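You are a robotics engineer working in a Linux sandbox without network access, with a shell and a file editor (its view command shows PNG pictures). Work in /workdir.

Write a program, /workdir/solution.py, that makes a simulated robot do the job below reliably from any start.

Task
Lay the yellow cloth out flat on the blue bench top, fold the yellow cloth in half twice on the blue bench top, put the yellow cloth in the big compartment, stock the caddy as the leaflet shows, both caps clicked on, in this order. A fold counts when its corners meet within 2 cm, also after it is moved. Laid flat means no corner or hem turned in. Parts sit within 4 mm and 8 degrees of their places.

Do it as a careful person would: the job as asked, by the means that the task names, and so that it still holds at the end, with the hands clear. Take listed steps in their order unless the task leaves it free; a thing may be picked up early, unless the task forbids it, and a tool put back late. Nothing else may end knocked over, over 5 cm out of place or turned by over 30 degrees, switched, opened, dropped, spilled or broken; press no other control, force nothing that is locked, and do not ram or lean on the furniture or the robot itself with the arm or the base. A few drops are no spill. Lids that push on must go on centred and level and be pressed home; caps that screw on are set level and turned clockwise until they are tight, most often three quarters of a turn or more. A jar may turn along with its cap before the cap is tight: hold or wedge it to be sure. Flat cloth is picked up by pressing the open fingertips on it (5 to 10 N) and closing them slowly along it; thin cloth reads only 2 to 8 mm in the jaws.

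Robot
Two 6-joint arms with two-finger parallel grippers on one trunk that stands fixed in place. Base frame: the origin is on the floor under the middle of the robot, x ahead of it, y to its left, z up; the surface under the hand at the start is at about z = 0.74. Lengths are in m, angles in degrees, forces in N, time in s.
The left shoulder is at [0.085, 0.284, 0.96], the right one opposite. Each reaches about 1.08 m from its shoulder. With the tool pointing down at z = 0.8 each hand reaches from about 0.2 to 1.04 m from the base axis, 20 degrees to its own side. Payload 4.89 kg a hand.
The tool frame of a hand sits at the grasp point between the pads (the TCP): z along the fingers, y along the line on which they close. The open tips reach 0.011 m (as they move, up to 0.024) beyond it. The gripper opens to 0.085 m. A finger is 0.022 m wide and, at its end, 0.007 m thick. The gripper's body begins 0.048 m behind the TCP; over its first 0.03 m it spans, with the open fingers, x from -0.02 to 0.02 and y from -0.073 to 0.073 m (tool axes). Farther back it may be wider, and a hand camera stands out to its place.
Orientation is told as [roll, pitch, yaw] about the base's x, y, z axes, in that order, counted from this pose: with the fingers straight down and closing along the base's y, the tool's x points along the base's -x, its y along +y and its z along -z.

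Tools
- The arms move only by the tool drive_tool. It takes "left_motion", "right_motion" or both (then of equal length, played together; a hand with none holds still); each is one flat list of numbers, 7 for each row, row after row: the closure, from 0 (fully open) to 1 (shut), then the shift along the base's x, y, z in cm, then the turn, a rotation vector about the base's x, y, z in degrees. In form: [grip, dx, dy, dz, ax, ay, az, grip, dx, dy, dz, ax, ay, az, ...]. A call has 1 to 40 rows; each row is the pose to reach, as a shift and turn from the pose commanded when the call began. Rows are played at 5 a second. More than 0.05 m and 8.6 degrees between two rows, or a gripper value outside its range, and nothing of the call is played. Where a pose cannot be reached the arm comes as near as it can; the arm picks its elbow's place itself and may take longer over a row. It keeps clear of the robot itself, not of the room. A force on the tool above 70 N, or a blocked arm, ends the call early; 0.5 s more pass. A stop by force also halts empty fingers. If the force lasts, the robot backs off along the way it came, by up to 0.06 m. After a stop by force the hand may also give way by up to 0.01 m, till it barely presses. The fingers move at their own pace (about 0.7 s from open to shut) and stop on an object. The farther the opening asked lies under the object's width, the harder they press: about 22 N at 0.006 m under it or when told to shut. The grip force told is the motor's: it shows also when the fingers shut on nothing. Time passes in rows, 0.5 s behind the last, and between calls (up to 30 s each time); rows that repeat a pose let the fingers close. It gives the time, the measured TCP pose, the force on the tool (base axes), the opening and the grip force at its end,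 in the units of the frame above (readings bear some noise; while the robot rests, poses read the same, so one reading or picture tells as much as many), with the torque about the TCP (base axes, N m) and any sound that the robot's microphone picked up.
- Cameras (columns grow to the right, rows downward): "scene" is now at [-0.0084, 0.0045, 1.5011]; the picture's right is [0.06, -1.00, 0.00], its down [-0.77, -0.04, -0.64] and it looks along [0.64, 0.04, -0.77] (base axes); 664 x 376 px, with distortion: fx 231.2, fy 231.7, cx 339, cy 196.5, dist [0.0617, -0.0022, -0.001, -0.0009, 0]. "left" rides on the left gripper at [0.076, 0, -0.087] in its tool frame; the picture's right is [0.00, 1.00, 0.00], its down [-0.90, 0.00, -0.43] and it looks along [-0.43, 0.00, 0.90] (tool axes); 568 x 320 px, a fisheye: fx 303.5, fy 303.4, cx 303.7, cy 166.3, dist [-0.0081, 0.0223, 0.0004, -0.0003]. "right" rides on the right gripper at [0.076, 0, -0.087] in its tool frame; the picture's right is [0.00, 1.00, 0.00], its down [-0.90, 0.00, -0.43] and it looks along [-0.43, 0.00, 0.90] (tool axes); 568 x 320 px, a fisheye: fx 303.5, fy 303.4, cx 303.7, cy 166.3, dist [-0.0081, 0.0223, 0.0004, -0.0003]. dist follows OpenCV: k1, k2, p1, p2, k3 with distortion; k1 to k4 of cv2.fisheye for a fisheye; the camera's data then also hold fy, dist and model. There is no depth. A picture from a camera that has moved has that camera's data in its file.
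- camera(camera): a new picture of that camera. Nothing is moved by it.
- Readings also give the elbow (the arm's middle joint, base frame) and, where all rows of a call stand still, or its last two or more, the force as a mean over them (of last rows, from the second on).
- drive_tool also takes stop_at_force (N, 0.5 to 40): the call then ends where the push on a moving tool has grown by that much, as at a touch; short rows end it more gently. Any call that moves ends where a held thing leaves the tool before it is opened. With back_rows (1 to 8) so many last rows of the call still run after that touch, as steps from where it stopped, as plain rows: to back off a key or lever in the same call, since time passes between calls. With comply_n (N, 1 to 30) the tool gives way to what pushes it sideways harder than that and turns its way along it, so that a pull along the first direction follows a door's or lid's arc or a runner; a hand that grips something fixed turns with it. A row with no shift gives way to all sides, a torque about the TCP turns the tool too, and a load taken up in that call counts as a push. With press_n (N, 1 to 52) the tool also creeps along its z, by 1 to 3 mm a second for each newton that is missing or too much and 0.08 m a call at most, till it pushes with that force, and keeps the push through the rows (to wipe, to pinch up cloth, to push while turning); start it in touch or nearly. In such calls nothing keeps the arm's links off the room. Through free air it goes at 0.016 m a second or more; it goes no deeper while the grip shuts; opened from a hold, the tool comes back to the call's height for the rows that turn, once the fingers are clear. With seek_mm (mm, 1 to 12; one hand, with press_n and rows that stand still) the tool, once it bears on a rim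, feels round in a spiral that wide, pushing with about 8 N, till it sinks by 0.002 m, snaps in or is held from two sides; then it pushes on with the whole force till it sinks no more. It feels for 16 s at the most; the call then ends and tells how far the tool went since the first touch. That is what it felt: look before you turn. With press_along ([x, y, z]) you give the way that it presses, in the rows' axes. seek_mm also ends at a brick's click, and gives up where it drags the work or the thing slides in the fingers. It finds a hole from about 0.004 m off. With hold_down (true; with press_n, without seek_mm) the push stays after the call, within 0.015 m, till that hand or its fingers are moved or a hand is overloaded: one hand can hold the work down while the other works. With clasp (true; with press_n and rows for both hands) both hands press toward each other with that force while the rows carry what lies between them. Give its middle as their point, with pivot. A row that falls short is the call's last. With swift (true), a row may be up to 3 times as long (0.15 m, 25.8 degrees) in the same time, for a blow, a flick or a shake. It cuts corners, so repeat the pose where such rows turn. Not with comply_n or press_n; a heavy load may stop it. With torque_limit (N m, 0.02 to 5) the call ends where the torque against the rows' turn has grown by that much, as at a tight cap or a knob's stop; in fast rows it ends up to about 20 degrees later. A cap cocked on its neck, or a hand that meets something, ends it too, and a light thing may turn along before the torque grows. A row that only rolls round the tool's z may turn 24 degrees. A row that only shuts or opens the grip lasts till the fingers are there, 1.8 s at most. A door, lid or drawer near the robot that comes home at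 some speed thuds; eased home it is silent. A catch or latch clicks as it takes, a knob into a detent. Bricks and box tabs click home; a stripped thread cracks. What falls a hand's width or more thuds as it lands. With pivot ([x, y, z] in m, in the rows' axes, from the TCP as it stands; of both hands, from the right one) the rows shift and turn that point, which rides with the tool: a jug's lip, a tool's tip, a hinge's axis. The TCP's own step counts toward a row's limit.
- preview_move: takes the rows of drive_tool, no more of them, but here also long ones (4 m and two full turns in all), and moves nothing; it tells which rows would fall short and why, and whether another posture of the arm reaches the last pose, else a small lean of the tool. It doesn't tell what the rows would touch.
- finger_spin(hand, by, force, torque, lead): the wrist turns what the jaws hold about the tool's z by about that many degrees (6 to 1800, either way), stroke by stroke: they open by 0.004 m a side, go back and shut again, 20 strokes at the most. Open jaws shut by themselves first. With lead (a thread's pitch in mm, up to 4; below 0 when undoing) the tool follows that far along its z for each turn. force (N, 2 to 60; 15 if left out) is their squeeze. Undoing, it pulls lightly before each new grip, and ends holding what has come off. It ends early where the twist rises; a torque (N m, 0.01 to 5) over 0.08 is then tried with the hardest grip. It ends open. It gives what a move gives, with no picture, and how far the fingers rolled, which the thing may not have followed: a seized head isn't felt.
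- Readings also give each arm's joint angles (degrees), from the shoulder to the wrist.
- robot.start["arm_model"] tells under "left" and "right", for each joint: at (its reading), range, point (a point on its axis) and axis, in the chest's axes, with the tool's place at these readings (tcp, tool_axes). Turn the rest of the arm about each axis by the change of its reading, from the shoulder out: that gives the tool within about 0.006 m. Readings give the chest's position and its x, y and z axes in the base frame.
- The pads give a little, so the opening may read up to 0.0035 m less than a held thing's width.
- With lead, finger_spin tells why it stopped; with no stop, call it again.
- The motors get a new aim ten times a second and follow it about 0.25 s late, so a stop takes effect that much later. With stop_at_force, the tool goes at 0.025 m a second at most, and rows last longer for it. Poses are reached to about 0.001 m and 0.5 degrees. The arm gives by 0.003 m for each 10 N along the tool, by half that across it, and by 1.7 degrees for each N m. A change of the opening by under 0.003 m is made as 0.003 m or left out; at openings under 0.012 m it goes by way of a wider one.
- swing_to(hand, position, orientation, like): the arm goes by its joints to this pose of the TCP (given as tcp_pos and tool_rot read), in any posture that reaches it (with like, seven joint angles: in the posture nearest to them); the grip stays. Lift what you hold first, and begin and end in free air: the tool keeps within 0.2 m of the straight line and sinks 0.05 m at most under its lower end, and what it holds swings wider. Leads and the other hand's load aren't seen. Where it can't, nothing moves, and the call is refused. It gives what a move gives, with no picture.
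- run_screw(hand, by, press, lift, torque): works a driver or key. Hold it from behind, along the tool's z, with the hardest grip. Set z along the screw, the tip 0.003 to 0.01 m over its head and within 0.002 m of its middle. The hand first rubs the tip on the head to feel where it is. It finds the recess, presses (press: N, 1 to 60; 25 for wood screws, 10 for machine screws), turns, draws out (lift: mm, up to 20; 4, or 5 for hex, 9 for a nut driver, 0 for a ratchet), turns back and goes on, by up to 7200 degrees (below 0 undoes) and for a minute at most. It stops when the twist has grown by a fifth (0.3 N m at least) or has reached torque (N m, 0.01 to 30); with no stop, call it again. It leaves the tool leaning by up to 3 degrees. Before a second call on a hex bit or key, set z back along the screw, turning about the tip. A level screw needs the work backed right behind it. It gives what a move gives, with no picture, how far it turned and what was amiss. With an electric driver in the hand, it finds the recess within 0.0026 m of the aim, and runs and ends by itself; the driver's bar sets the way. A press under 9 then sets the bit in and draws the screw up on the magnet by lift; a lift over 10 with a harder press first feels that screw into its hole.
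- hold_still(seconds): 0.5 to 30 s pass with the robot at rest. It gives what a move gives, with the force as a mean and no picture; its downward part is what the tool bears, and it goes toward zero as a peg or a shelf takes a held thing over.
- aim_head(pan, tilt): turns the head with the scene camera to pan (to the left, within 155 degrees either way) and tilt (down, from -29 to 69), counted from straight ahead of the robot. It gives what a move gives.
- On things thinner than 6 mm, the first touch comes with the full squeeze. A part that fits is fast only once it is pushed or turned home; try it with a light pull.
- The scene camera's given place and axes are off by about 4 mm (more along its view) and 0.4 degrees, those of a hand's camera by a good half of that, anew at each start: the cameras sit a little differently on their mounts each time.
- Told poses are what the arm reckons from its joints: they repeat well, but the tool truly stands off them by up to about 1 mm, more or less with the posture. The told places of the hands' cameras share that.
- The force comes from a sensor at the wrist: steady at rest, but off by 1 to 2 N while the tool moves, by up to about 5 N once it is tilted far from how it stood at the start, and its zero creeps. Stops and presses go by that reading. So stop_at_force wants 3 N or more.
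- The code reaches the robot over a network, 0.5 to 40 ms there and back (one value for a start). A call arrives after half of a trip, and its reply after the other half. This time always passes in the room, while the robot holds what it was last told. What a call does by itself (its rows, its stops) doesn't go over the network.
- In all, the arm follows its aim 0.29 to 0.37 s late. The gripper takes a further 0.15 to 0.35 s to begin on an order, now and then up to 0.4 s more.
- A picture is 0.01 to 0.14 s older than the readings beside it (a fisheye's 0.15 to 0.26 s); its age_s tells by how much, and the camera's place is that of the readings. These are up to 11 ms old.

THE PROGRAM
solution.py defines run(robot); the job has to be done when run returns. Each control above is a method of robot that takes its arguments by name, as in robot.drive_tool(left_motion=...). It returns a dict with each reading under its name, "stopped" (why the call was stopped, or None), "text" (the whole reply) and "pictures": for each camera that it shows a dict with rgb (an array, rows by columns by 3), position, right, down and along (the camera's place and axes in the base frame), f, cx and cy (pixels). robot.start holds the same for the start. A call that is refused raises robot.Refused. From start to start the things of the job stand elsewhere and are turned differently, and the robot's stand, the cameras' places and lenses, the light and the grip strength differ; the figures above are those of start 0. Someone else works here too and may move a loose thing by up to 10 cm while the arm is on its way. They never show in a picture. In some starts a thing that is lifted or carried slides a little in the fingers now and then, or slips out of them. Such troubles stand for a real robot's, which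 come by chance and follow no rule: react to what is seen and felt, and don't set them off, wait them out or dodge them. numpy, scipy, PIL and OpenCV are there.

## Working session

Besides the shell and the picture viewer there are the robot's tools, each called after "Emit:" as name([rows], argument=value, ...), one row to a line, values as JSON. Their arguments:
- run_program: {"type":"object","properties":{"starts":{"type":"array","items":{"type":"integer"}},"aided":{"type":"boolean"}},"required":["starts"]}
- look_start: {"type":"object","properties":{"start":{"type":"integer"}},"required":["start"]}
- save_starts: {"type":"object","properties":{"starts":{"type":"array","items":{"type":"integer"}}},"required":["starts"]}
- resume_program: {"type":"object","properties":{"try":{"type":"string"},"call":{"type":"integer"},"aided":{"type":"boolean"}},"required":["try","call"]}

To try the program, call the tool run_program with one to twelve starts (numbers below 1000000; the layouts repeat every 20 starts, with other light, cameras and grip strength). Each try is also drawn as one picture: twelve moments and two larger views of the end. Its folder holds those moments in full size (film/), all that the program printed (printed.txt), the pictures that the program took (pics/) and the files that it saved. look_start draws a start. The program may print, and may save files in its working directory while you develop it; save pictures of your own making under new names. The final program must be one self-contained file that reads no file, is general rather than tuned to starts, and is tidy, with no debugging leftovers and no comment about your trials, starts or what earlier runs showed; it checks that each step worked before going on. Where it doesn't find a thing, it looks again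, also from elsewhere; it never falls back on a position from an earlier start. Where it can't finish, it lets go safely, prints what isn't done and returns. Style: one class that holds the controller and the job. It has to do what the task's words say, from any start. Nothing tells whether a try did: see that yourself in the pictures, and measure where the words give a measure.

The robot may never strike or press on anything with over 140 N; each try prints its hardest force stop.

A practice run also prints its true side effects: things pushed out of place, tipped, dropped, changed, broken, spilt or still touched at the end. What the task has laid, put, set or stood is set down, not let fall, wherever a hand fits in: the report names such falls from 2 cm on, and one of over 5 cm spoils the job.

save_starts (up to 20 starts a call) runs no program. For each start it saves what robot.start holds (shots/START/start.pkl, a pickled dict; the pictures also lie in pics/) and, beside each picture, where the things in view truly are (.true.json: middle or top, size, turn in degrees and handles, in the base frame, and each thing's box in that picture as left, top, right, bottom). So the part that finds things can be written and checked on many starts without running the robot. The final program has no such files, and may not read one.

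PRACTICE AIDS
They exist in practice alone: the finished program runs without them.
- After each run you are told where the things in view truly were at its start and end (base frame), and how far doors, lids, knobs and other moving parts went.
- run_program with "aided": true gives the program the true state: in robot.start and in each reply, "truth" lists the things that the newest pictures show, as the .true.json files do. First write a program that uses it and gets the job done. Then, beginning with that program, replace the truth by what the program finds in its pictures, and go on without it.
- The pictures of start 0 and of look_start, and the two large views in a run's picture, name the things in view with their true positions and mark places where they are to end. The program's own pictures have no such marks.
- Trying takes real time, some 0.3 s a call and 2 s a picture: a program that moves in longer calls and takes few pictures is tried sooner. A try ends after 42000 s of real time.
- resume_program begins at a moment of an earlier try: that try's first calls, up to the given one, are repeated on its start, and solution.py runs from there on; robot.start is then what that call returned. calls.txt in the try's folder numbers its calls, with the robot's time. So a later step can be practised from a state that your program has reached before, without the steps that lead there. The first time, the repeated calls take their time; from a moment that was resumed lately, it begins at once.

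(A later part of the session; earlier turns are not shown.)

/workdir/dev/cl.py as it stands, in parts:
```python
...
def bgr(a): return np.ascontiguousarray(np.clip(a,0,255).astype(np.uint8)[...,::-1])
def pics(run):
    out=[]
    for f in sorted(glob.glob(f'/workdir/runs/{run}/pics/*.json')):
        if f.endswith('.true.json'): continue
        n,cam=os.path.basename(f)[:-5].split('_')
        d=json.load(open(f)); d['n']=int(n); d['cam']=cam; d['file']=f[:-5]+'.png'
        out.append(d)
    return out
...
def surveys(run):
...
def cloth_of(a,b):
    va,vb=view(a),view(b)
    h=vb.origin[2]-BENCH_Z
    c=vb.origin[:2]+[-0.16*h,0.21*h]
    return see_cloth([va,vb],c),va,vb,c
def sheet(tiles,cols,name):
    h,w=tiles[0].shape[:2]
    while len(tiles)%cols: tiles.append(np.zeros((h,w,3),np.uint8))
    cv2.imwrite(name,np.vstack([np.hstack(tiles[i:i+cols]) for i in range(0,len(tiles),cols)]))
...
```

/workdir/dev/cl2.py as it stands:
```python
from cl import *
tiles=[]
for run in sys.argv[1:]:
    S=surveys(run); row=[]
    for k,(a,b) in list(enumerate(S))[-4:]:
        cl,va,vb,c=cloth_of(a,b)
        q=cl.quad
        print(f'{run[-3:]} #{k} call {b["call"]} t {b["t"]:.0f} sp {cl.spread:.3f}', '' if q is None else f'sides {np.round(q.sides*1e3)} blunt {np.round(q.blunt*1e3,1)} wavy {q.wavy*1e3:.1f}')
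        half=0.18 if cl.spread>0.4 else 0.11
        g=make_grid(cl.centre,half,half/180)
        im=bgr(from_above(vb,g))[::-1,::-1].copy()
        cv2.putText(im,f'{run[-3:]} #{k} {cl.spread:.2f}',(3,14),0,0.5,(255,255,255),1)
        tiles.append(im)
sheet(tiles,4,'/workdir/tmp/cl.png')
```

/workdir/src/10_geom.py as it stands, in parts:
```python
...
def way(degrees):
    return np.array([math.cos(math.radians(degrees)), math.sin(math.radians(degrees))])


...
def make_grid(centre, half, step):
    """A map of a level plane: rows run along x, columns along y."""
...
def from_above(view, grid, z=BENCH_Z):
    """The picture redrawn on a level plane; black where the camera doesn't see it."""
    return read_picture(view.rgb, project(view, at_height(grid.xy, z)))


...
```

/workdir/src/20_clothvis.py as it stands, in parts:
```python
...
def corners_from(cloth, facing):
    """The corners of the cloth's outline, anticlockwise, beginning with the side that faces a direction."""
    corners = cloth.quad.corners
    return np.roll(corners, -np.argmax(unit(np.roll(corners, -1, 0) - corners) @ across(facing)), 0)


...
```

Emit:
run_program(starts=[212,213,214,215,216,217,218,219,220,221,222,223], aided=false)

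```text
start 212: the program ran to its end; ended at 616 s after 296 calls; force stops 0; side effects: none; picture: runs/082_start212/film.png
truly, at the start (base frame, m): yellow cloth middle [0.554, -0.278, 0.761], its own corners [[0.446, -0.313, 0.741], [0.558, -0.297, 0.741], [0.596, -0.197, 0.749], [0.537, -0.342, 0.741]], 23% lying open; blue bench top top [0.73, 0.17, 0.74], turned -90.0 degrees; big compartment top [0.585, 0.171, 0.748], turned -90.0 degrees; cleaning caddy middle [0.585, 0.112, 0.756], turned -90.0 degrees; spray bottle middle [0.411, 0.208, 0.794], turned -94.0 degrees; dust puffer middle [0.407, 0.147, 0.8], turned -94.0 degrees; gel pot middle [0.386, -0.011, 0.766], turned 150.0 degrees; key brush middle [0.404, 0.095, 0.785], turned -94.0 degrees; swab tube middle [0.401, 0.053, 0.783], turned -94.0 degrees; spray cap middle [0.385, 0.252, 0.756], turned -105.0 degrees; swab tube cap middle [0.476, -0.094, 0.748], turned 76.0 degrees; caddy leaflet middle [0.816, 0.087, 0.873], turned -94.0 degrees; stock tray middle [0.404, 0.105, 0.746], turned -94.0 degrees
truly, at the end (base frame, m): yellow cloth middle [0.583, 0.178, 0.752], its own corners [[0.516, 0.105, 0.751], [0.516, 0.108, 0.759], [0.516, 0.108, 0.763], [0.516, 0.109, 0.749]], 27% lying open; blue bench top top [0.73, 0.17, 0.74], turned -90.0 degrees; big compartment top [0.585, 0.171, 0.748], turned -90.0 degrees; cleaning caddy middle [0.585, 0.112, 0.756], turned -90.0 degrees; spray bottle middle [0.646, 0.04, 0.798], turned -154.0 degrees; dust puffer middle [0.647, -0.016, 0.804], turned -104.0 degrees; gel pot middle [0.523, 0.011, 0.77], turned 150.0 degrees; key brush middle [0.585, 0.039, 0.789], turned -134.0 degrees; swab tube middle [0.586, -0.016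, 0.787], turned -165.0 degrees; spray cap middle [0.646, 0.04, 0.84], turned -105.0 degrees; swab tube cap middle [0.586, -0.016, 0.826], turned 5.0 degrees; orange staff t-shirt middle [0.727, 0.797, 0.788], its own corners (two of the hem, then the upper outer ends) [[0.736, 0.703, 0.748], [0.708, 0.807, 0.746], [0.857, 0.717, 0.756], [0.668, 0.728, 0.745]], the middle of its top edge [0.76, 0.908, 0.748], 12% lying open
The job is done.

start 213: the program ran to its end; ended at 735 s after 343 calls; force stops 0; side effects: none; picture: runs/082_start213/film.png
truly, at the start (base frame, m): yellow cloth middle [0.664, -0.112, 0.761], its own corners [[0.556, -0.128, 0.741], [0.665, -0.117, 0.741], [0.717, -0.023, 0.758], [0.618, -0.138, 0.777]], 21% lying open; blue bench top top [0.78, 0.32, 0.74], turned -90.0 degrees; big compartment top [0.649, 0.317, 0.748], turned -93.0 degrees; cleaning caddy middle [0.646, 0.258, 0.756], turned -93.0 degrees; spray bottle middle [0.471, 0.367, 0.794], turned -89.0 degrees; dust puffer middle [0.472, 0.306, 0.8], turned -89.0 degrees; gel pot middle [0.474, 0.118, 0.766], turned -89.0 degrees; key brush middle [0.472, 0.254, 0.785], turned -89.0 degrees; swab tube middle [0.473, 0.212, 0.783], turned -89.0 degrees; spray cap middle [0.41, 0.409, 0.752], turned -27.0 degrees; swab tube cap middle [0.524, 0.057, 0.748], turned -37.0 degrees; stock tray middle [0.472, 0.264, 0.746], turned -89.0 degrees; caddy leaflet middle [0.895, 0.347, 0.873], turned -85.0 degrees
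truly, at the end (base frame, m): yellow cloth middle [0.647, 0.322, 0.753], its own corners [[0.567, 0.263, 0.749], [0.571, 0.262, 0.751], [0.566, 0.26, 0.75], [0.566, 0.277, 0.757]], 26% lying open; blue bench top top [0.78, 0.32, 0.74], turned -90.0 degrees; big compartment top [0.649, 0.317, 0.748], turned -93.0 degrees; cleaning caddy middle [0.646, 0.258, 0.756], turned -93.0 degrees; spray bottle middle [0.703, 0.183, 0.798], turned -39.0 degrees; dust puffer middle [0.699, 0.126, 0.804], turned 101.0 degrees; gel pot middle [0.579, 0.161, 0.77], turned -89.0 degrees; key brush middle [0.642, 0.186, 0.789], turned -139.0 degrees; swab tube middle [0.641, 0.131, 0.787], turned -19.0 degrees; spray cap middle [0.703, 0.183, 0.84], turned -27.0 degrees; swab tube cap middle [0.641, 0.131, 0.826], turned -6.0 degrees
The job is done.

start 214: the program ran to its end; ended at 553 s after 250 calls; force stops 0; side effects: none; picture: runs/082_start214/film.png
truly, at the start (base frame, m): yellow cloth middle [0.586, -0.215, 0.761], its own corners [[0.488, -0.257, 0.741], [0.593, -0.23, 0.741], [0.632, -0.128, 0.753], [0.58, -0.267, 0.741]], 18% lying open; blue bench top top [0.78, 0.17, 0.74], turned -90.0 degrees; big compartment top [0.641, 0.144, 0.748], turned -91.0 degrees; cleaning caddy middle [0.64, 0.085, 0.756], turned -91.0 degrees; spray bottle middle [0.468, 0.203, 0.794], turned -90.0 degrees; dust puffer middle [0.478, 0.145, 0.8], turned 6.0 degrees; gel pot middle [0.468, -0.046, 0.766], turned -90.0 degrees; key brush middle [0.472, 0.26, 0.785], turned 0.0 degrees; swab tube middle [0.492, 0.048, 0.783], turned 176.0 degrees; spray cap middle [0.413, 0.286, 0.752], turned 180.0 degrees; swab tube cap middle [0.468, 0.007, 0.752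], turned -90.0 degrees; stock tray middle [0.468, 0.1, 0.746], turned -90.0 degrees; caddy leaflet middle [0.92, 0.187, 0.873], turned -93.0 degrees
truly, at the end (base frame, m): yellow cloth middle [0.648, 0.145, 0.752], its own corners [[0.577, 0.076, 0.749], [0.577, 0.075, 0.751], [0.581, 0.072, 0.758], [0.584, 0.082, 0.76]], 26% lying open; blue bench top top [0.78, 0.17, 0.74], turned -90.0 degrees; big compartment top [0.641, 0.144, 0.748], turned -91.0 degrees; cleaning caddy middle [0.64, 0.085, 0.756], turned -91.0 degrees; spray bottle middle [0.698, 0.011, 0.798], turned 161.0 degrees; dust puffer middle [0.696, -0.045, 0.804], turned -64.0 degrees; gel pot middle [0.575, -0.014, 0.77], turned -90.0 degrees; key brush middle [0.639, 0.013, 0.789], turned 40.0 degrees; swab tube middle [0.638, -0.044, 0.787], turned 176.0 degrees; spray cap middle [0.698, 0.011, 0.84], turned -159.0 degrees; swab tube cap middle [0.638, -0.044, 0.826], turned 0.0 degrees
The job is done.

start 215: the program ran to its end; ended at 958 s after 447 calls; force stops 0; side effects: none; picture: runs/082_start215/film.png
truly, at the start (base frame, m): yellow cloth middle [0.636, -0.206, 0.761], its own corners [[0.523, -0.263, 0.741], [0.638, -0.221, 0.741], [0.702, -0.101, 0.741], [0.661, -0.268, 0.742]], 25% lying open; blue bench top top [0.83, 0.22, 0.74], turned -90.0 degrees; big compartment top [0.698, 0.199, 0.748], turned -81.0 degrees; cleaning caddy middle [0.707, 0.141, 0.756], turned -81.0 degrees; spray bottle middle [0.518, 0.253, 0.794], turned -90.0 degrees; dust puffer middle [0.518, 0.192, 0.8], turned -90.0 degrees; gel pot middle [0.518, 0.004, 0.766], turned -90.0 degrees; key brush middle [0.518, 0.14, 0.785], turned -90.0 degrees; swab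 tube middle [0.518, 0.098, 0.783], turned -90.0 degrees; spray cap middle [0.46, 0.263, 0.752], turned 27.0 degrees; swab tube cap middle [0.518, 0.057, 0.752], turned -90.0 degrees; stock tray middle [0.518, 0.15, 0.746], turned -90.0 degrees; caddy leaflet middle [0.988, 0.175, 0.873], turned -96.0 degrees
truly, at the end (base frame, m): yellow cloth middle [0.696, 0.207, 0.752], its own corners [[0.641, 0.127, 0.765], [0.641, 0.129, 0.752], [0.643, 0.127, 0.753], [0.66, 0.146, 0.763]], 26% lying open; blue bench top top [0.83, 0.22, 0.74], turned -90.0 degrees; big compartment top [0.698, 0.199, 0.748], turned -81.0 degrees; cleaning caddy middle [0.707, 0.141, 0.756], turned -81.0 degrees; spray bottle middle [0.779, 0.079, 0.798], turned -140.0 degrees; dust puffer middle [0.786, 0.023, 0.804], turned -90.0 degrees; gel pot middle [0.662, 0.032, 0.77], turned -90.0 degrees; key brush middle [0.718, 0.07, 0.789], turned -120.0 degrees; swab tube middle [0.728, 0.015, 0.787], turned -19.0 degrees; spray cap middle [0.779, 0.079, 0.84], turned 28.0 degrees; swab tube cap middle [0.728, 0.015, 0.826], turned -20.0 degrees
The job is done.

start 216: the program ran to its end; ended at 920 s after 471 calls; force stops 0; side effects: none; picture: runs/082_start216/film.png
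truly, at the start (base frame, m): yellow cloth middle [0.542, -0.01, 0.76], its own corners [[0.436, -0.017, 0.741], [0.529, -0.019, 0.741], [0.634, 0.082, 0.746], [0.5, -0.072, 0.741]], 21% lying open; blue bench top top [0.73, 0.37, 0.74], turned -90.0 degrees; big compartment top [0.609, 0.372, 0.748], turned -88.0 degrees; cleaning caddy middle [0.611, 0.313, 0.756], turned -88.0 degrees; spray bottle middle [0.431, 0.265, 0.794], turned -169.0 degrees; dust puffer middle [0.434, 0.352, 0.8], turned -93.0 degrees; gel pot middle [0.424, 0.164, 0.766], turned -93.0 degrees; key brush middle [0.379, 0.416, 0.781], turned 23.0 degrees; swab tube middle [0.366, 0.174, 0.779], turned -64.0 degrees; spray cap middle [0.361, 0.324, 0.752], turned -53.0 degrees; swab tube cap middle [0.365, 0.127, 0.748], turned 73.0 degrees; caddy leaflet middle [0.86, 0.305, 0.873], turned -94.0 degrees; stock tray middle [0.432, 0.31, 0.746], turned -93.0 degrees
truly, at the end (base frame, m): yellow cloth middle [0.611, 0.378, 0.752], its own corners [[0.544, 0.306, 0.749], [0.545, 0.308, 0.751], [0.548, 0.303, 0.752], [0.551, 0.305, 0.754]], 26% lying open; blue bench top top [0.73, 0.37, 0.74], turned -90.0 degrees; big compartment top [0.609, 0.372, 0.748], turned -88.0 degrees; cleaning caddy middle [0.611, 0.313, 0.756], turned -88.0 degrees; spray bottle middle [0.673, 0.242, 0.798], turned 143.0 degrees; dust puffer middle [0.675, 0.186, 0.804], turned 162.0 degrees; gel pot middle [0.552, 0.21, 0.77], turned -93.0 degrees; key brush middle [0.613, 0.24, 0.789], turned -17.0 degrees; swab tube middle [0.616, 0.185, 0.787], turned -64.0 degrees; spray cap middle [0.673, 0.242, 0.84], turned -78.0 degrees; swab tube cap middle [0.616, 0.185, 0.826], turned 82.0 degrees; stock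 tray middle [0.432, 0.309, 0.746], turned -93.0 degrees
The job is done.

start 217: the program ran to its end; ended at 875 s after 409 calls; force stops 2, the hardest at 89 N; side effects: none; picture: runs/082_start217/film.png
truly, at the start (base frame, m): yellow cloth middle [0.445, -0.169, 0.76], its own corners [[0.341, -0.201, 0.741], [0.446, -0.187, 0.741], [0.534, -0.067, 0.741], [0.445, -0.237, 0.741]], 24% lying open; blue bench top top [0.68, 0.27, 0.74], turned -90.0 degrees; big compartment top [0.568, 0.163, 0.748], turned 88.0 degrees; cleaning caddy middle [0.57, 0.222, 0.756], turned 88.0 degrees; spray bottle middle [0.304, 0.215, 0.79], turned -81.0 degrees; dust puffer middle [0.366, 0.289, 0.8], turned -107.0 degrees; gel pot middle [0.368, 0.054, 0.766], turned -90.0 degrees; key brush middle [0.336, 0.392, 0.781], turned -57.0 degrees; swab tube middle [0.368, 0.148, 0.783], turned -90.0 degrees; spray cap middle [0.368, 0.35, 0.756], turned -90.0 degrees; swab tube cap middle [0.427, 0.15, 0.748], turned 130.0 degrees; caddy leaflet middle [0.8, 0.25, 0.873], turned -89.0 degrees
truly, at the end (base frame, m): yellow cloth middle [0.569, 0.169, 0.752], its own corners [[0.499, 0.104, 0.765], [0.499, 0.103, 0.752], [0.5, 0.1, 0.753], [0.497, 0.103, 0.759]], 26% lying open; blue bench top top [0.68, 0.27, 0.74], turned -90.0 degrees; big compartment top [0.568, 0.163, 0.748], turned 88.0 degrees; cleaning caddy middle [0.57, 0.222, 0.756], turned 88.0 degrees; spray bottle middle [0.514, 0.295, 0.798], turned -140.0 degrees; dust puffer middle [0.515, 0.351, 0.804], turned -157.0 degrees; gel pot middle [0.637, 0.319, 0.77], turned -100.0 degrees; key brush middle [0.572, 0.294, 0.789], turned -17.0 degrees; swab tube middle [0.575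, 0.35, 0.787], turned -90.0 degrees; spray cap middle [0.514, 0.295, 0.84], turned -19.0 degrees; swab tube cap middle [0.575, 0.35, 0.826], turned 131.0 degrees
The job is done.

start 218: the program ran to its end; ended at 614 s after 287 calls; force stops 0; side effects: none; picture: runs/082_start218/film.png
truly, at the start (base frame, m): yellow cloth middle [0.663, -0.188, 0.762], its own corners [[0.561, -0.231, 0.741], [0.667, -0.206, 0.741], [0.741, -0.075, 0.752], [0.677, -0.262, 0.741]], 20% lying open; blue bench top top [0.78, 0.27, 0.74], turned -90.0 degrees; big compartment top [0.651, 0.275, 0.748], turned -90.0 degrees; cleaning caddy middle [0.65, 0.216, 0.756], turned -90.0 degrees; spray bottle middle [0.404, 0.316, 0.79], turned 135.0 degrees; dust puffer middle [0.467, 0.243, 0.8], turned -89.0 degrees; gel pot middle [0.471, 0.055, 0.766], turned -89.0 degrees; key brush middle [0.414, 0.119, 0.781], turned 113.0 degrees; swab tube middle [0.469, 0.149, 0.783], turned -89.0 degrees; spray cap middle [0.455, 0.313, 0.756], turned -72.0 degrees; swab tube cap middle [0.408, 0.191, 0.748], turned -141.0 degrees; caddy leaflet middle [0.922, 0.301, 0.873], turned -77.0 degrees; stock tray middle [0.468, 0.201, 0.746], turned -89.0 degrees
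truly, at the end (base frame, m): yellow cloth middle [0.655, 0.283, 0.752], its own corners [[0.584, 0.213, 0.753], [0.593, 0.211, 0.749], [0.595, 0.208, 0.75], [0.582, 0.213, 0.751]], 26% lying open; blue bench top top [0.78, 0.27, 0.74], turned -90.0 degrees; big compartment top [0.651, 0.275, 0.748], turned -90.0 degrees; cleaning caddy middle [0.65, 0.216, 0.756], turned -90.0 degrees; spray bottle middle [0.711, 0.143, 0.798], turned 75.0 degrees; dust puffer middle [0.711, 0.086, 0.804], turned 21.0 degrees; gel pot middle [0.588, 0.116, 0.77], turned -89.0 degrees; key brush middle [0.65, 0.144, 0.789], turned 152.0 degrees; swab tube middle [0.65, 0.087, 0.787], turned -88.0 degrees; spray cap middle [0.711, 0.143, 0.84], turned -73.0 degrees; swab tube cap middle [0.65, 0.087, 0.826], turned -112.0 degrees
The job is done.

start 219: the program ran to its end; ended at 579 s after 271 calls; force stops 0; side effects: none; picture: runs/082_start219/film.png
truly, at the start (base frame, m): yellow cloth middle [0.546, -0.144, 0.758], its own corners [[0.431, -0.165, 0.741], [0.531, -0.14, 0.741], [0.624, -0.04, 0.742], [0.539, -0.221, 0.742]], 26% lying open; blue bench top top [0.73, 0.32, 0.74], turned -90.0 degrees; big compartment top [0.613, 0.303, 0.748], turned -93.0 degrees; cleaning caddy middle [0.61, 0.244, 0.756], turned -93.0 degrees; spray bottle middle [0.412, 0.392, 0.794], turned -44.0 degrees; dust puffer middle [0.418, 0.292, 0.8], turned -90.0 degrees; gel pot middle [0.418, 0.104, 0.766], turned -90.0 degrees; key brush middle [0.358, 0.341, 0.781], turned 54.0 degrees; swab tube middle [0.36, 0.126, 0.779], turned -172.0 degrees; spray cap middle [0.362, 0.437, 0.752], turned 104.0 degrees; swab tube cap middle [0.358, 0.289, 0.748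], turned 99.0 degrees; stock tray middle [0.418, 0.25, 0.746], turned -90.0 degrees; caddy leaflet middle [0.885, 0.255, 0.873], turned -80.0 degrees
truly, at the end (base frame, m): yellow cloth middle [0.614, 0.312, 0.752], its own corners [[0.542, 0.245, 0.751], [0.541, 0.245, 0.756], [0.539, 0.248, 0.759], [0.543, 0.248, 0.75]], 26% lying open; blue bench top top [0.73, 0.32, 0.74], turned -90.0 degrees; big compartment top [0.613, 0.303, 0.748], turned -93.0 degrees; cleaning caddy middle [0.61, 0.244, 0.756], turned -93.0 degrees; spray bottle middle [0.667, 0.17, 0.798], turned -105.0 degrees; dust puffer middle [0.665, 0.113, 0.804], turned -20.0 degrees; gel pot middle [0.542, 0.148, 0.77], turned -90.0 degrees; key brush middle [0.606, 0.173, 0.789], turned 93.0 degrees; swab tube middle [0.604, 0.116, 0.787], turned -172.0 degrees; spray cap middle [0.667, 0.17, 0.84], turned 135.0 degrees; swab tube cap middle [0.604, 0.116, 0.826], turned 99.0 degrees
The job is done.

start 220: the program ran to its end; ended at 699 s after 327 calls; force stops 0; side effects: none; picture: runs/082_start220/film.png
truly, at the start (base frame, m): yellow cloth middle [0.639, -0.17, 0.762], its own corners [[0.54, -0.207, 0.741], [0.647, -0.199, 0.741], [0.723, -0.066, 0.741], [0.604, -0.197, 0.79]], 19% lying open; blue bench top top [0.78, 0.32, 0.74], turned -90.0 degrees; big compartment top [0.646, 0.291, 0.748], turned -91.0 degrees; cleaning caddy middle [0.645, 0.232, 0.756], turned -91.0 degrees; spray bottle middle [0.468, 0.353, 0.794], turned -90.0 degrees; dust puffer middle [0.468, 0.292, 0.8], turned -90.0 degrees; gel pot middle [0.468, 0.104, 0.766], turned -90.0 degrees; key brush middle [0.41, 0.153, 0.781], turned -115.0 degrees; swab tube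 middle [0.481, 0.238, 0.783], turned 47.0 degrees; spray cap middle [0.447, 0.406, 0.756], turned -69.0 degrees; swab tube cap middle [0.468, 0.157, 0.752], turned -90.0 degrees; stock tray middle [0.468, 0.25, 0.746], turned -90.0 degrees; caddy leaflet middle [0.9, 0.328, 0.873], turned -95.0 degrees
truly, at the end (base frame, m): yellow cloth middle [0.647, 0.304, 0.753], its own corners [[0.584, 0.229, 0.751], [0.6, 0.269, 0.771], [0.581, 0.232, 0.764], [0.575, 0.234, 0.749]], 26% lying open; blue bench top top [0.78, 0.32, 0.74], turned -90.0 degrees; big compartment top [0.646, 0.291, 0.748], turned -91.0 degrees; cleaning caddy middle [0.645, 0.232, 0.756], turned -91.0 degrees; spray bottle middle [0.704, 0.159, 0.798], turned -150.0 degrees; dust puffer middle [0.702, 0.103, 0.804], turned -100.0 degrees; gel pot middle [0.58, 0.133, 0.77], turned -90.0 degrees; key brush middle [0.644, 0.161, 0.789], turned -154.0 degrees; swab tube middle [0.644, 0.103, 0.787], turned 46.0 degrees; spray cap middle [0.704, 0.159, 0.84], turned -70.0 degrees; swab tube cap middle [0.644, 0.103, 0.826], turned 0.0 degrees
The job is done.

start 221: the program ran to its end; ended at 699 s after 329 calls; force stops 0; side effects: none; picture: runs/082_start221/film.png
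truly, at the start (base frame, m): yellow cloth middle [0.573, -0.243, 0.757], its own corners [[0.462, -0.228, 0.746], [0.578, -0.243, 0.741], [0.663, -0.16, 0.741], [0.511, -0.279, 0.757]], 21% lying open; blue bench top top [0.68, 0.17, 0.74], turned -90.0 degrees; big compartment top [0.558, 0.165, 0.748], turned -93.0 degrees; cleaning caddy middle [0.555, 0.106, 0.756], turned -93.0 degrees; spray bottle middle [0.383, 0.207, 0.794], turned -90.0 degrees; dust puffer middle [0.383, 0.146, 0.8], turned -90.0 degrees; gel pot middle [0.384, -0.042, 0.766], turned -90.0 degrees; key brush middle [0.397, 0.297, 0.781], turned -106.0 degrees; swab tube middle [0.31, 0.146, 0.779], turned -87.0 degrees; spray cap middle [0.31, 0.221, 0.752], turned -40.0 degrees; swab tube cap middle [0.396, 0.033, 0.752], turned 115.0 degrees; caddy leaflet middle [0.837, 0.198, 0.873], turned -73.0 degrees; stock tray middle [0.384, 0.103, 0.746], turned -90.0 degrees
truly, at the end (base frame, m): yellow cloth middle [0.563, 0.173, 0.752], its own corners [[0.495, 0.105, 0.756], [0.493, 0.107, 0.749], [0.494, 0.108, 0.765], [0.49, 0.107, 0.759]], 25% lying open; blue bench top top [0.68, 0.17, 0.74], turned -90.0 degrees; big compartment top [0.558, 0.165, 0.748], turned -93.0 degrees; cleaning caddy middle [0.555, 0.106, 0.756], turned -93.0 degrees; spray bottle middle [0.613, 0.031, 0.798], turned -150.0 degrees; dust puffer middle [0.61, -0.025, 0.804], turned 30.0 degrees; gel pot middle [0.488, 0.008, 0.77], turned -90.0 degrees; key brush middle [0.552, 0.034, 0.789], turned -156.0 degrees; swab tube middle [0.549, -0.022, 0.787], turned -87.0 degrees; spray cap middle [0.613, 0.031, 0.84], turned -8.0 degrees; swab tube cap middle [0.549, -0.022, 0.826], turned 155.0 degrees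; orange staff t-shirt middle [0.677, 0.797, 0.788], its own corners (two of the hem, then the upper outer ends) [[0.686, 0.703, 0.748], [0.658, 0.807, 0.746], [0.807, 0.717, 0.756], [0.618, 0.728, 0.745]], the middle of its top edge [0.71, 0.908, 0.748], 12% lying open
The job is done.

start 222: the program ran to its end; ended at 581 s after 266 calls; force stops 0; side effects: none; picture: runs/082_start222/film.png
truly, at the start (base frame, m): yellow cloth middle [0.731, -0.175, 0.762], its own corners [[0.637, -0.234, 0.741], [0.739, -0.191, 0.741], [0.779, -0.057, 0.742], [0.727, -0.229, 0.741]], 20% lying open; blue bench top top [0.83, 0.27, 0.74], turned -90.0 degrees; big compartment top [0.703, 0.259, 0.748], turned -90.0 degrees; cleaning caddy middle [0.703, 0.2, 0.756], turned -90.0 degrees; spray bottle middle [0.518, 0.303, 0.794], turned -90.0 degrees; dust puffer middle [0.518, 0.242, 0.8], turned -90.0 degrees; gel pot middle [0.518, 0.054, 0.766], turned -90.0 degrees; key brush middle [0.569, 0.424, 0.752], turned 151.0 degrees; swab tube middle [0.459, 0.2, 0.779], turned -178.0 degrees; spray cap middle [0.494, 0.394, 0.752], turned -82.0 degrees; swab tube cap middle [0.496, 0.16, 0.752], turned -179.0 degrees; caddy leaflet middle [0.926, 0.273, 0.873], turned -90.0 degrees; stock tray middle [0.518, 0.2, 0.746], turned -90.0 degrees
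truly, at the end (base frame, m): yellow cloth middle [0.709, 0.267, 0.752], its own corners [[0.639, 0.2, 0.749], [0.639, 0.198, 0.75], [0.641, 0.194, 0.753], [0.644, 0.194, 0.755]], 27% lying open; blue bench top top [0.83, 0.27, 0.74], turned -90.0 degrees; big compartment top [0.703, 0.259, 0.748], turned -90.0 degrees; cleaning caddy middle [0.703, 0.2, 0.756], turned -90.0 degrees; spray bottle middle [0.764, 0.128, 0.798], turned -146.0 degrees; dust puffer middle [0.762, 0.071, 0.804], turned 60.0 degrees; gel pot middle [0.64, 0.1, 0.77], turned -90.0 degrees; key brush middle [0.702, 0.129, 0.789], turned 95.0 degrees; swab tube middle [0.703, 0.072, 0.787], turned -177.0 degrees; spray cap middle [0.764, 0.128, 0.84], turned 6.0 degrees; swab tube cap middle [0.703, 0.072, 0.826], turned -179.0 degrees
The job is done.

start 223: the program ran to its end; ended at 644 s after 306 calls; force stops 0; side effects: none; picture: runs/082_start223/film.png
truly, at the start (base frame, m): yellow cloth middle [0.514, -0.145, 0.759], its own corners [[0.399, -0.161, 0.741], [0.497, -0.142, 0.741], [0.591, -0.063, 0.741], [0.504, -0.207, 0.764]], 20% lying open; blue bench top top [0.68, 0.27, 0.74], turned -90.0 degrees; big compartment top [0.546, 0.278, 0.748], turned -92.0 degrees; cleaning caddy middle [0.544, 0.219, 0.756], turned -92.0 degrees; spray bottle middle [0.341, 0.397, 0.79], turned -166.0 degrees; dust puffer middle [0.35, 0.241, 0.8], turned -92.0 degrees; gel pot middle [0.344, 0.053, 0.766], turned -92.0 degrees; key brush middle [0.348, 0.189, 0.785], turned -92.0 degrees; swab tube middle [0.347, 0.147, 0.783], turned -92.0 degrees; spray cap middle [0.354, 0.349, 0.756], turned -92.0 degrees; swab tube cap middle [0.346, 0.106, 0.752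], turned -92.0 degrees; caddy leaflet middle [0.777, 0.234, 0.873], turned -86.0 degrees
truly, at the end (base frame, m): yellow cloth middle [0.557, 0.282, 0.753], its own corners [[0.489, 0.207, 0.749], [0.49, 0.208, 0.751], [0.497, 0.205, 0.754], [0.497, 0.213, 0.756]], 25% lying open; blue bench top top [0.68, 0.27, 0.74], turned -90.0 degrees; big compartment top [0.546, 0.278, 0.748], turned -92.0 degrees; cleaning caddy middle [0.544, 0.219, 0.756], turned -92.0 degrees; spray bottle middle [0.602, 0.145, 0.798], turned 134.0 degrees; dust puffer middle [0.6, 0.09, 0.804], turned 109.0 degrees; gel pot middle [0.478, 0.122, 0.77], turned -92.0 degrees; key brush middle [0.54, 0.148, 0.789], turned -141.0 degrees; swab tube middle [0.54, 0.091, 0.787], turned -162.0 degrees; spray cap middle [0.602, 0.145, 0.84], turned -165.0 degrees; swab tube cap middle [0.54, 0.091, 0.826], turned -2.0 degrees
The job is done.
```

```bash
cd /workdir; cat > dev/e41.py <<'E'
import numpy as np, itertools
C={212:[[0.516, 0.105, 0.751], [0.516, 0.108, 0.759], [0.516, 0.108, 0.763], [0.516, 0.109, 0.749]],
213:[[0.567, 0.263, 0.749], [0.571, 0.262, 0.751], [0.566, 0.26, 0.75], [0.566, 0.277, 0.757]],
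214:[[0.577, 0.076, 0.749], [0.577, 0.075, 0.751], [0.581, 0.072, 0.758], [0.584, 0.082, 0.76]],
215:[[0.641, 0.127, 0.765], [0.641, 0.129, 0.752], [0.643, 0.127, 0.753], [0.66, 0.146, 0.763]],
216:[[0.544, 0.306, 0.749], [0.545, 0.308, 0.751], [0.548, 0.303, 0.752], [0.551, 0.305, 0.754]],
217:[[0.499, 0.104, 0.765], [0.499, 0.103, 0.752], [0.5, 0.1, 0.753], [0.497, 0.103, 0.759]],
218:[[0.584, 0.213, 0.753], [0.593, 0.211, 0.749], [0.595, 0.208, 0.75], [0.582, 0.213, 0.751]],
219:[[0.542, 0.245, 0.751], [0.541, 0.245, 0.756], [0.539, 0.248, 0.759], [0.543, 0.248, 0.75]],
220:[[0.584, 0.229, 0.751], [0.6, 0.269, 0.771], [0.581, 0.232, 0.764], [0.575, 0.234, 0.749]],
221:[[0.495, 0.105, 0.756], [0.493, 0.107, 0.749], [0.494, 0.108, 0.765], [0.49, 0.107, 0.759]],
222:[[0.639, 0.2, 0.749], [0.639, 0.198, 0.75], [0.641, 0.194, 0.753], [0.644, 0.194, 0.755]],
223:[[0.489, 0.207, 0.749], [0.49, 0.208, 0.751], [0.497, 0.205, 0.754], [0.497, 0.213, 0.756]]}
for k,c in C.items():
    c=np.array(c)
    d3=[np.linalg.norm(a-b)*1e3 for a,b in itertools.combinations(c,2)]
    d2=[np.linalg.norm((a-b)[:2])*1e3 for a,b in itertools.combinations(c,2)]
    print(k,'3D',np.round(d3,0),round(max(d3),1),'2D',round(max(d2),1))
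E
python dev/e41.py; cd dev; python cl2.py 082_start215 082_start220 082_start213 082_start217
```

```text
212 3D [ 9. 12.  4.  4. 10. 14.] 14.0 2D 4.0
213 3D [ 5.  3. 16.  5. 17. 18.] 18.4 2D 17.0
214 3D [ 2. 11. 14.  9. 13. 11.] 14.4 2D 10.4
215 3D [13. 12. 27.  3. 28. 27.] 27.8 2D 26.9
216 3D [3. 6. 9. 6. 7. 4.] 8.7 2D 7.1
217 3D [13. 13.  6.  3.  7.  7.] 13.0 2D 4.2
218 3D [10. 12.  3.  4. 11. 14.] 14.0 2D 13.9
219 3D [ 5.  9.  3.  5.  7. 10.] 9.8 2D 4.2
220 3D [47. 14. 10. 42. 48. 16.] 48.3 2D 43.1
221 3D [ 8. 10.  6. 16. 10.  7.] 16.1 2D 5.4
222 3D [ 2.  7. 10.  5.  8.  4.] 9.8 2D 7.8
223 3D [ 2. 10. 12.  8. 10.  8.] 12.2 2D 10.0
215 #12 call 274 t 592 sp 1.003 sides [297. 296. 296. 292.] blunt [4.4 9.2 1.4 8.1] wavy 4.5
215 #13 call 291 t 624 sp 0.507 sides [298. 148. 295. 148.] blunt [9.7 5.7 0.8 0.6] wavy 3.1
215 #14 call 311 t 685 sp 0.264 sides [152. 148. 152. 152.] blunt [3.3 2.4 7.7 0.9] wavy 2.6
215 #15 call 331 t 755 sp 0.281 sides [158. 154. 162. 150.] blunt [4.6 2.8 8.3 1.9] wavy 1.5
220 #6 call 154 t 338 sp 1.003 sides [294. 292. 297. 294.] blunt [3.9 1.2 2.  4.7] wavy 2.1
220 #7 call 171 t 377 sp 0.502 sides [306. 151. 295. 142.] blunt [11.  11.8  6.2  1.7] wavy 7.7
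220 #8 call 191 t 432 sp 0.262 sides [155. 148. 148. 151.] blunt [2.4 6.7 5.7 0.4] wavy 0.9
220 #9 call 211 t 500 sp 0.278 sides [164. 153. 156. 148.] blunt [2.1 6.8 5.5 1.7] wavy 1.9
213 #5 call 133 t 298 sp 1.001 sides [293. 297. 295. 292.] blunt [6.1 1.3 1.4 3.2] wavy 3.7
213 #6 call 150 t 334 sp 0.507 sides [298. 145. 298. 150.] blunt [5.3 3.4 9.6 0.4] wavy 2.4
213 #7 call 170 t 389 sp 0.257 sides [151. 148. 147. 149.] blunt [2.3 3.2 4.5 1.8] wavy 1.0
213 #8 call 190 t 460 sp 0.281 sides [157. 155. 150. 162.] blunt [5.4 5.  2.  1.4] wavy 3.8
217 #10 call 233 t 506 sp 0.993 sides [294. 295. 290. 293.] blunt [0.6 5.4 1.5 3.3] wavy 3.1
217 #11 call 250 t 541 sp 0.508 sides [297. 147. 295. 149.] blunt [14.2  3.3  1.1  0.8] wavy 3.9
217 #12 call 270 t 600 sp 0.261 sides [150. 147. 151. 152.] blunt [2.1 2.7 4.8 1.5] wavy 2.4
217 #13 call 289 t 666 sp 0.280 sides [155. 159. 151. 156.] blunt [3.6 5.4 1.7 3.5] wavy 1.7
```

View /workdir/tmp/cl.png

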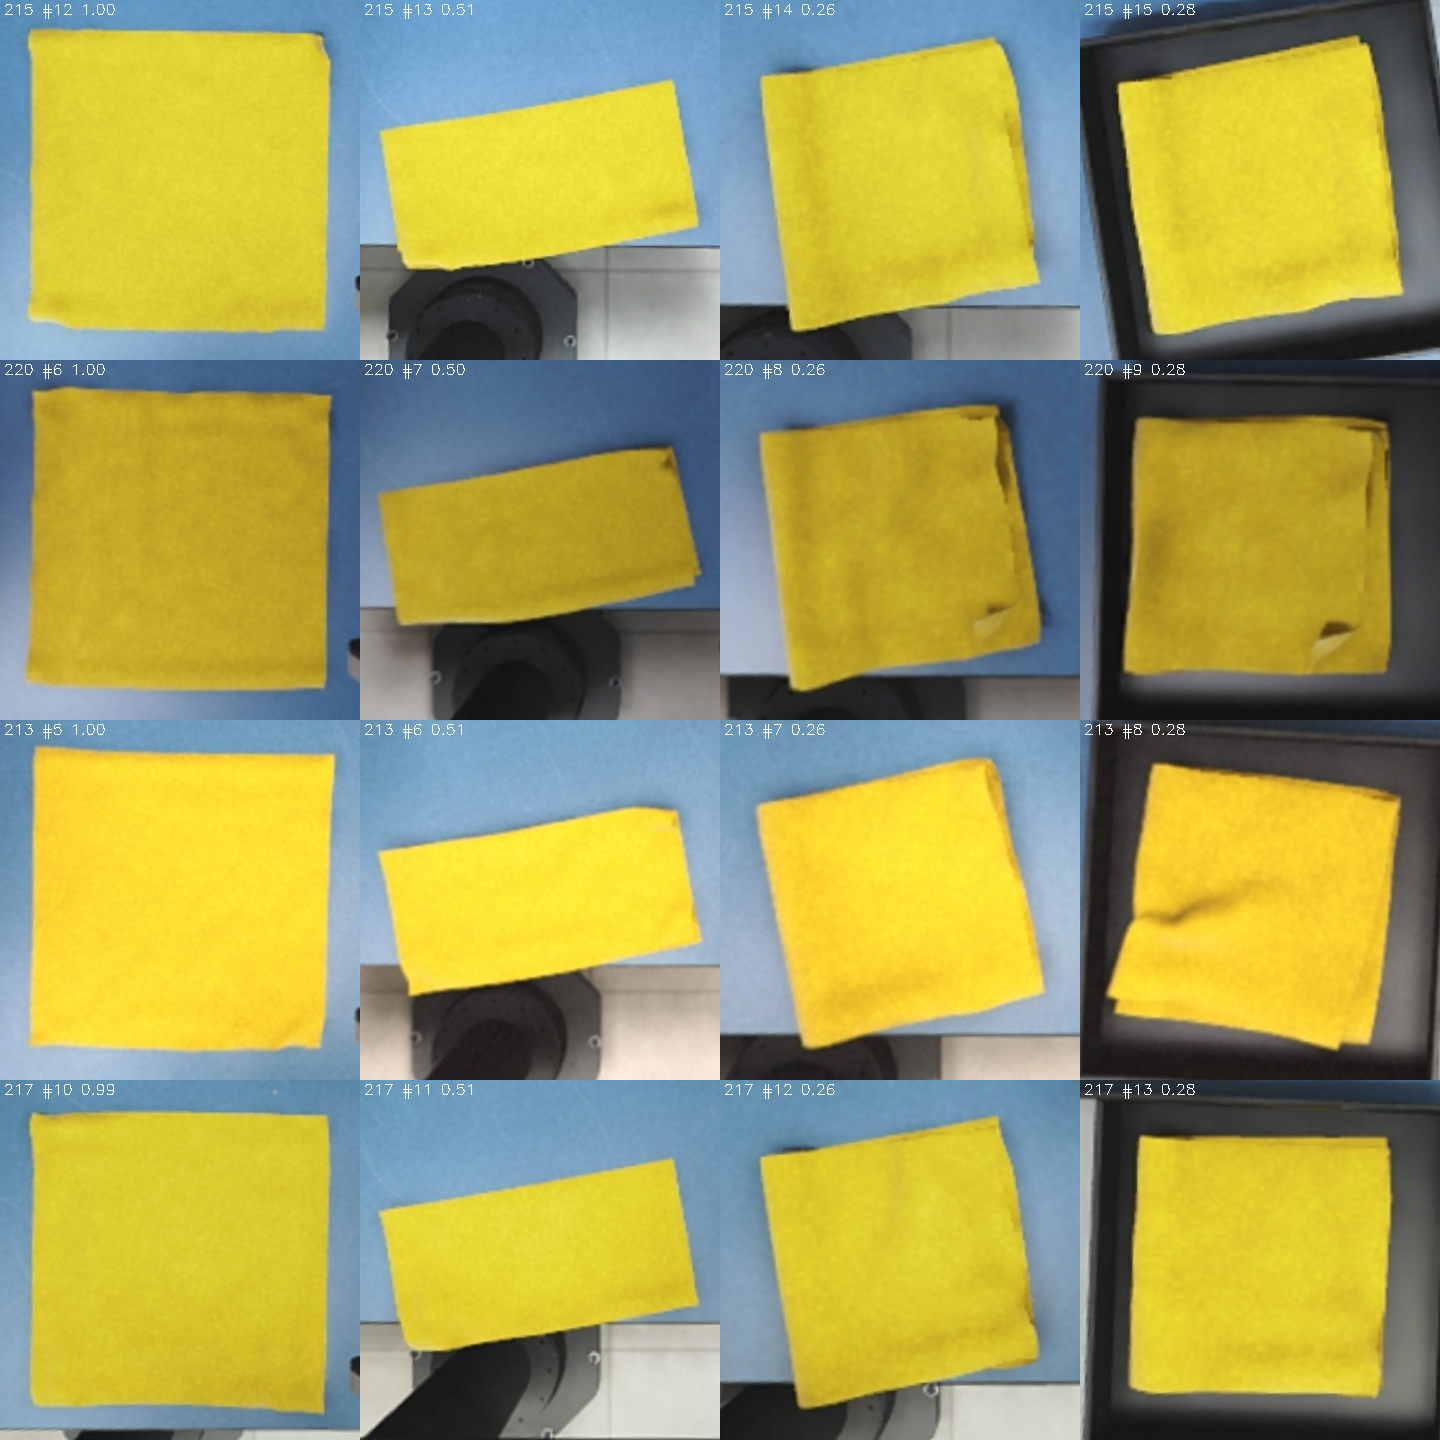

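```bash
cd /workdir/dev; cat > cl3.py <<'E'
from cl import *
# raw close-ups around the halved survey and the fold-2 looks
tiles=[]
for run,k in [a.split(':') for a in sys.argv[1:]]:
    S=surveys(run); a,b=S[int(k)]
    cl,va,vb,c=cloth_of(a,b)
    K=corners_from(cl,way(90))
    for v in (va,vb):
        g=make_grid(K[1]+[0.015,-0.03],0.06,0.06/190)
        tiles.append(cv2.resize(bgr(from_above(v,g))[::-1,::-1].copy(),(380,380)))
    P=[p for p in pics(run) if p['n']>b['n']][:2]
    im=np.array(Image.open(P[1]['file']).convert('RGB'))
    tiles.append(cv2.resize(bgr(im[0:320,140:460]),(380,380),interpolation=cv2.INTER_CUBIC))
    a,b=S[int(k)+1]; cl,va,vb,c=cloth_of(a,b); K=corners_from(cl,way(90))
    g=make_grid(K[2]+[0.03,0.02],0.06,0.06/190)
    tiles.append(cv2.resize(bgr(from_above(va,g))[::-1,::-1].copy(),(380,380)))
    cv2.putText(tiles[-4],run[-3:],(3,14),0,0.5,(255,255,255),1)
sheet(tiles,4,'/workdir/tmp/cl.png')
E
python cl3.py 082_start220:7 082_start215:13 082_start217:11 082_start222:4 2>&1 | tail -3; python cl.py 082_start222 | cut -c1-100; python cl3.py 082_start220:7 082_start215:13 082_start217:11; cat ../runs/082_start217/printed.txt; ls ../runs/082_start217; grep -v "drive_tool$\|camera$\|preview_move$" ../runs/082_start217/calls.txt | head
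```

```text
222 #0 call 34 t 61 sp 0.205 sides [141. 147.  82. 263.] blunt [27.3  9.  16.2  6.6] wavy 26.2
222 #1 call 56 t 120 sp 0.447 
222 #2 call 73 t 163 sp 0.922 sides [285. 294. 278. 273.] blunt [1.6 4.3 9.  1.5] wavy 6.6
222 #3 call 94 t 205 sp 1.000 sides [297. 297. 293. 289.] blunt [2.9 3.3 1.1 2.7] wavy 2.6
222 #4 call 111 t 241 sp 0.504 sides [296. 150. 295. 144.] blunt [5.4 5.6 0.7 0.7] wavy 3.6
222 #5 call 131 t 303 sp 0.258 sides [151. 147. 147. 151.] blunt [2.3 2.6 0.5 2.5] wavy 1.2
222 #6 call 151 t 372 sp 0.279 sides [160. 153. 157. 150.] blunt [2.9 3.2 1.7 3.1] wavy 1.2
The job is done.
calls.txt
film
film.png
pics
printed.txt
solution.py
```

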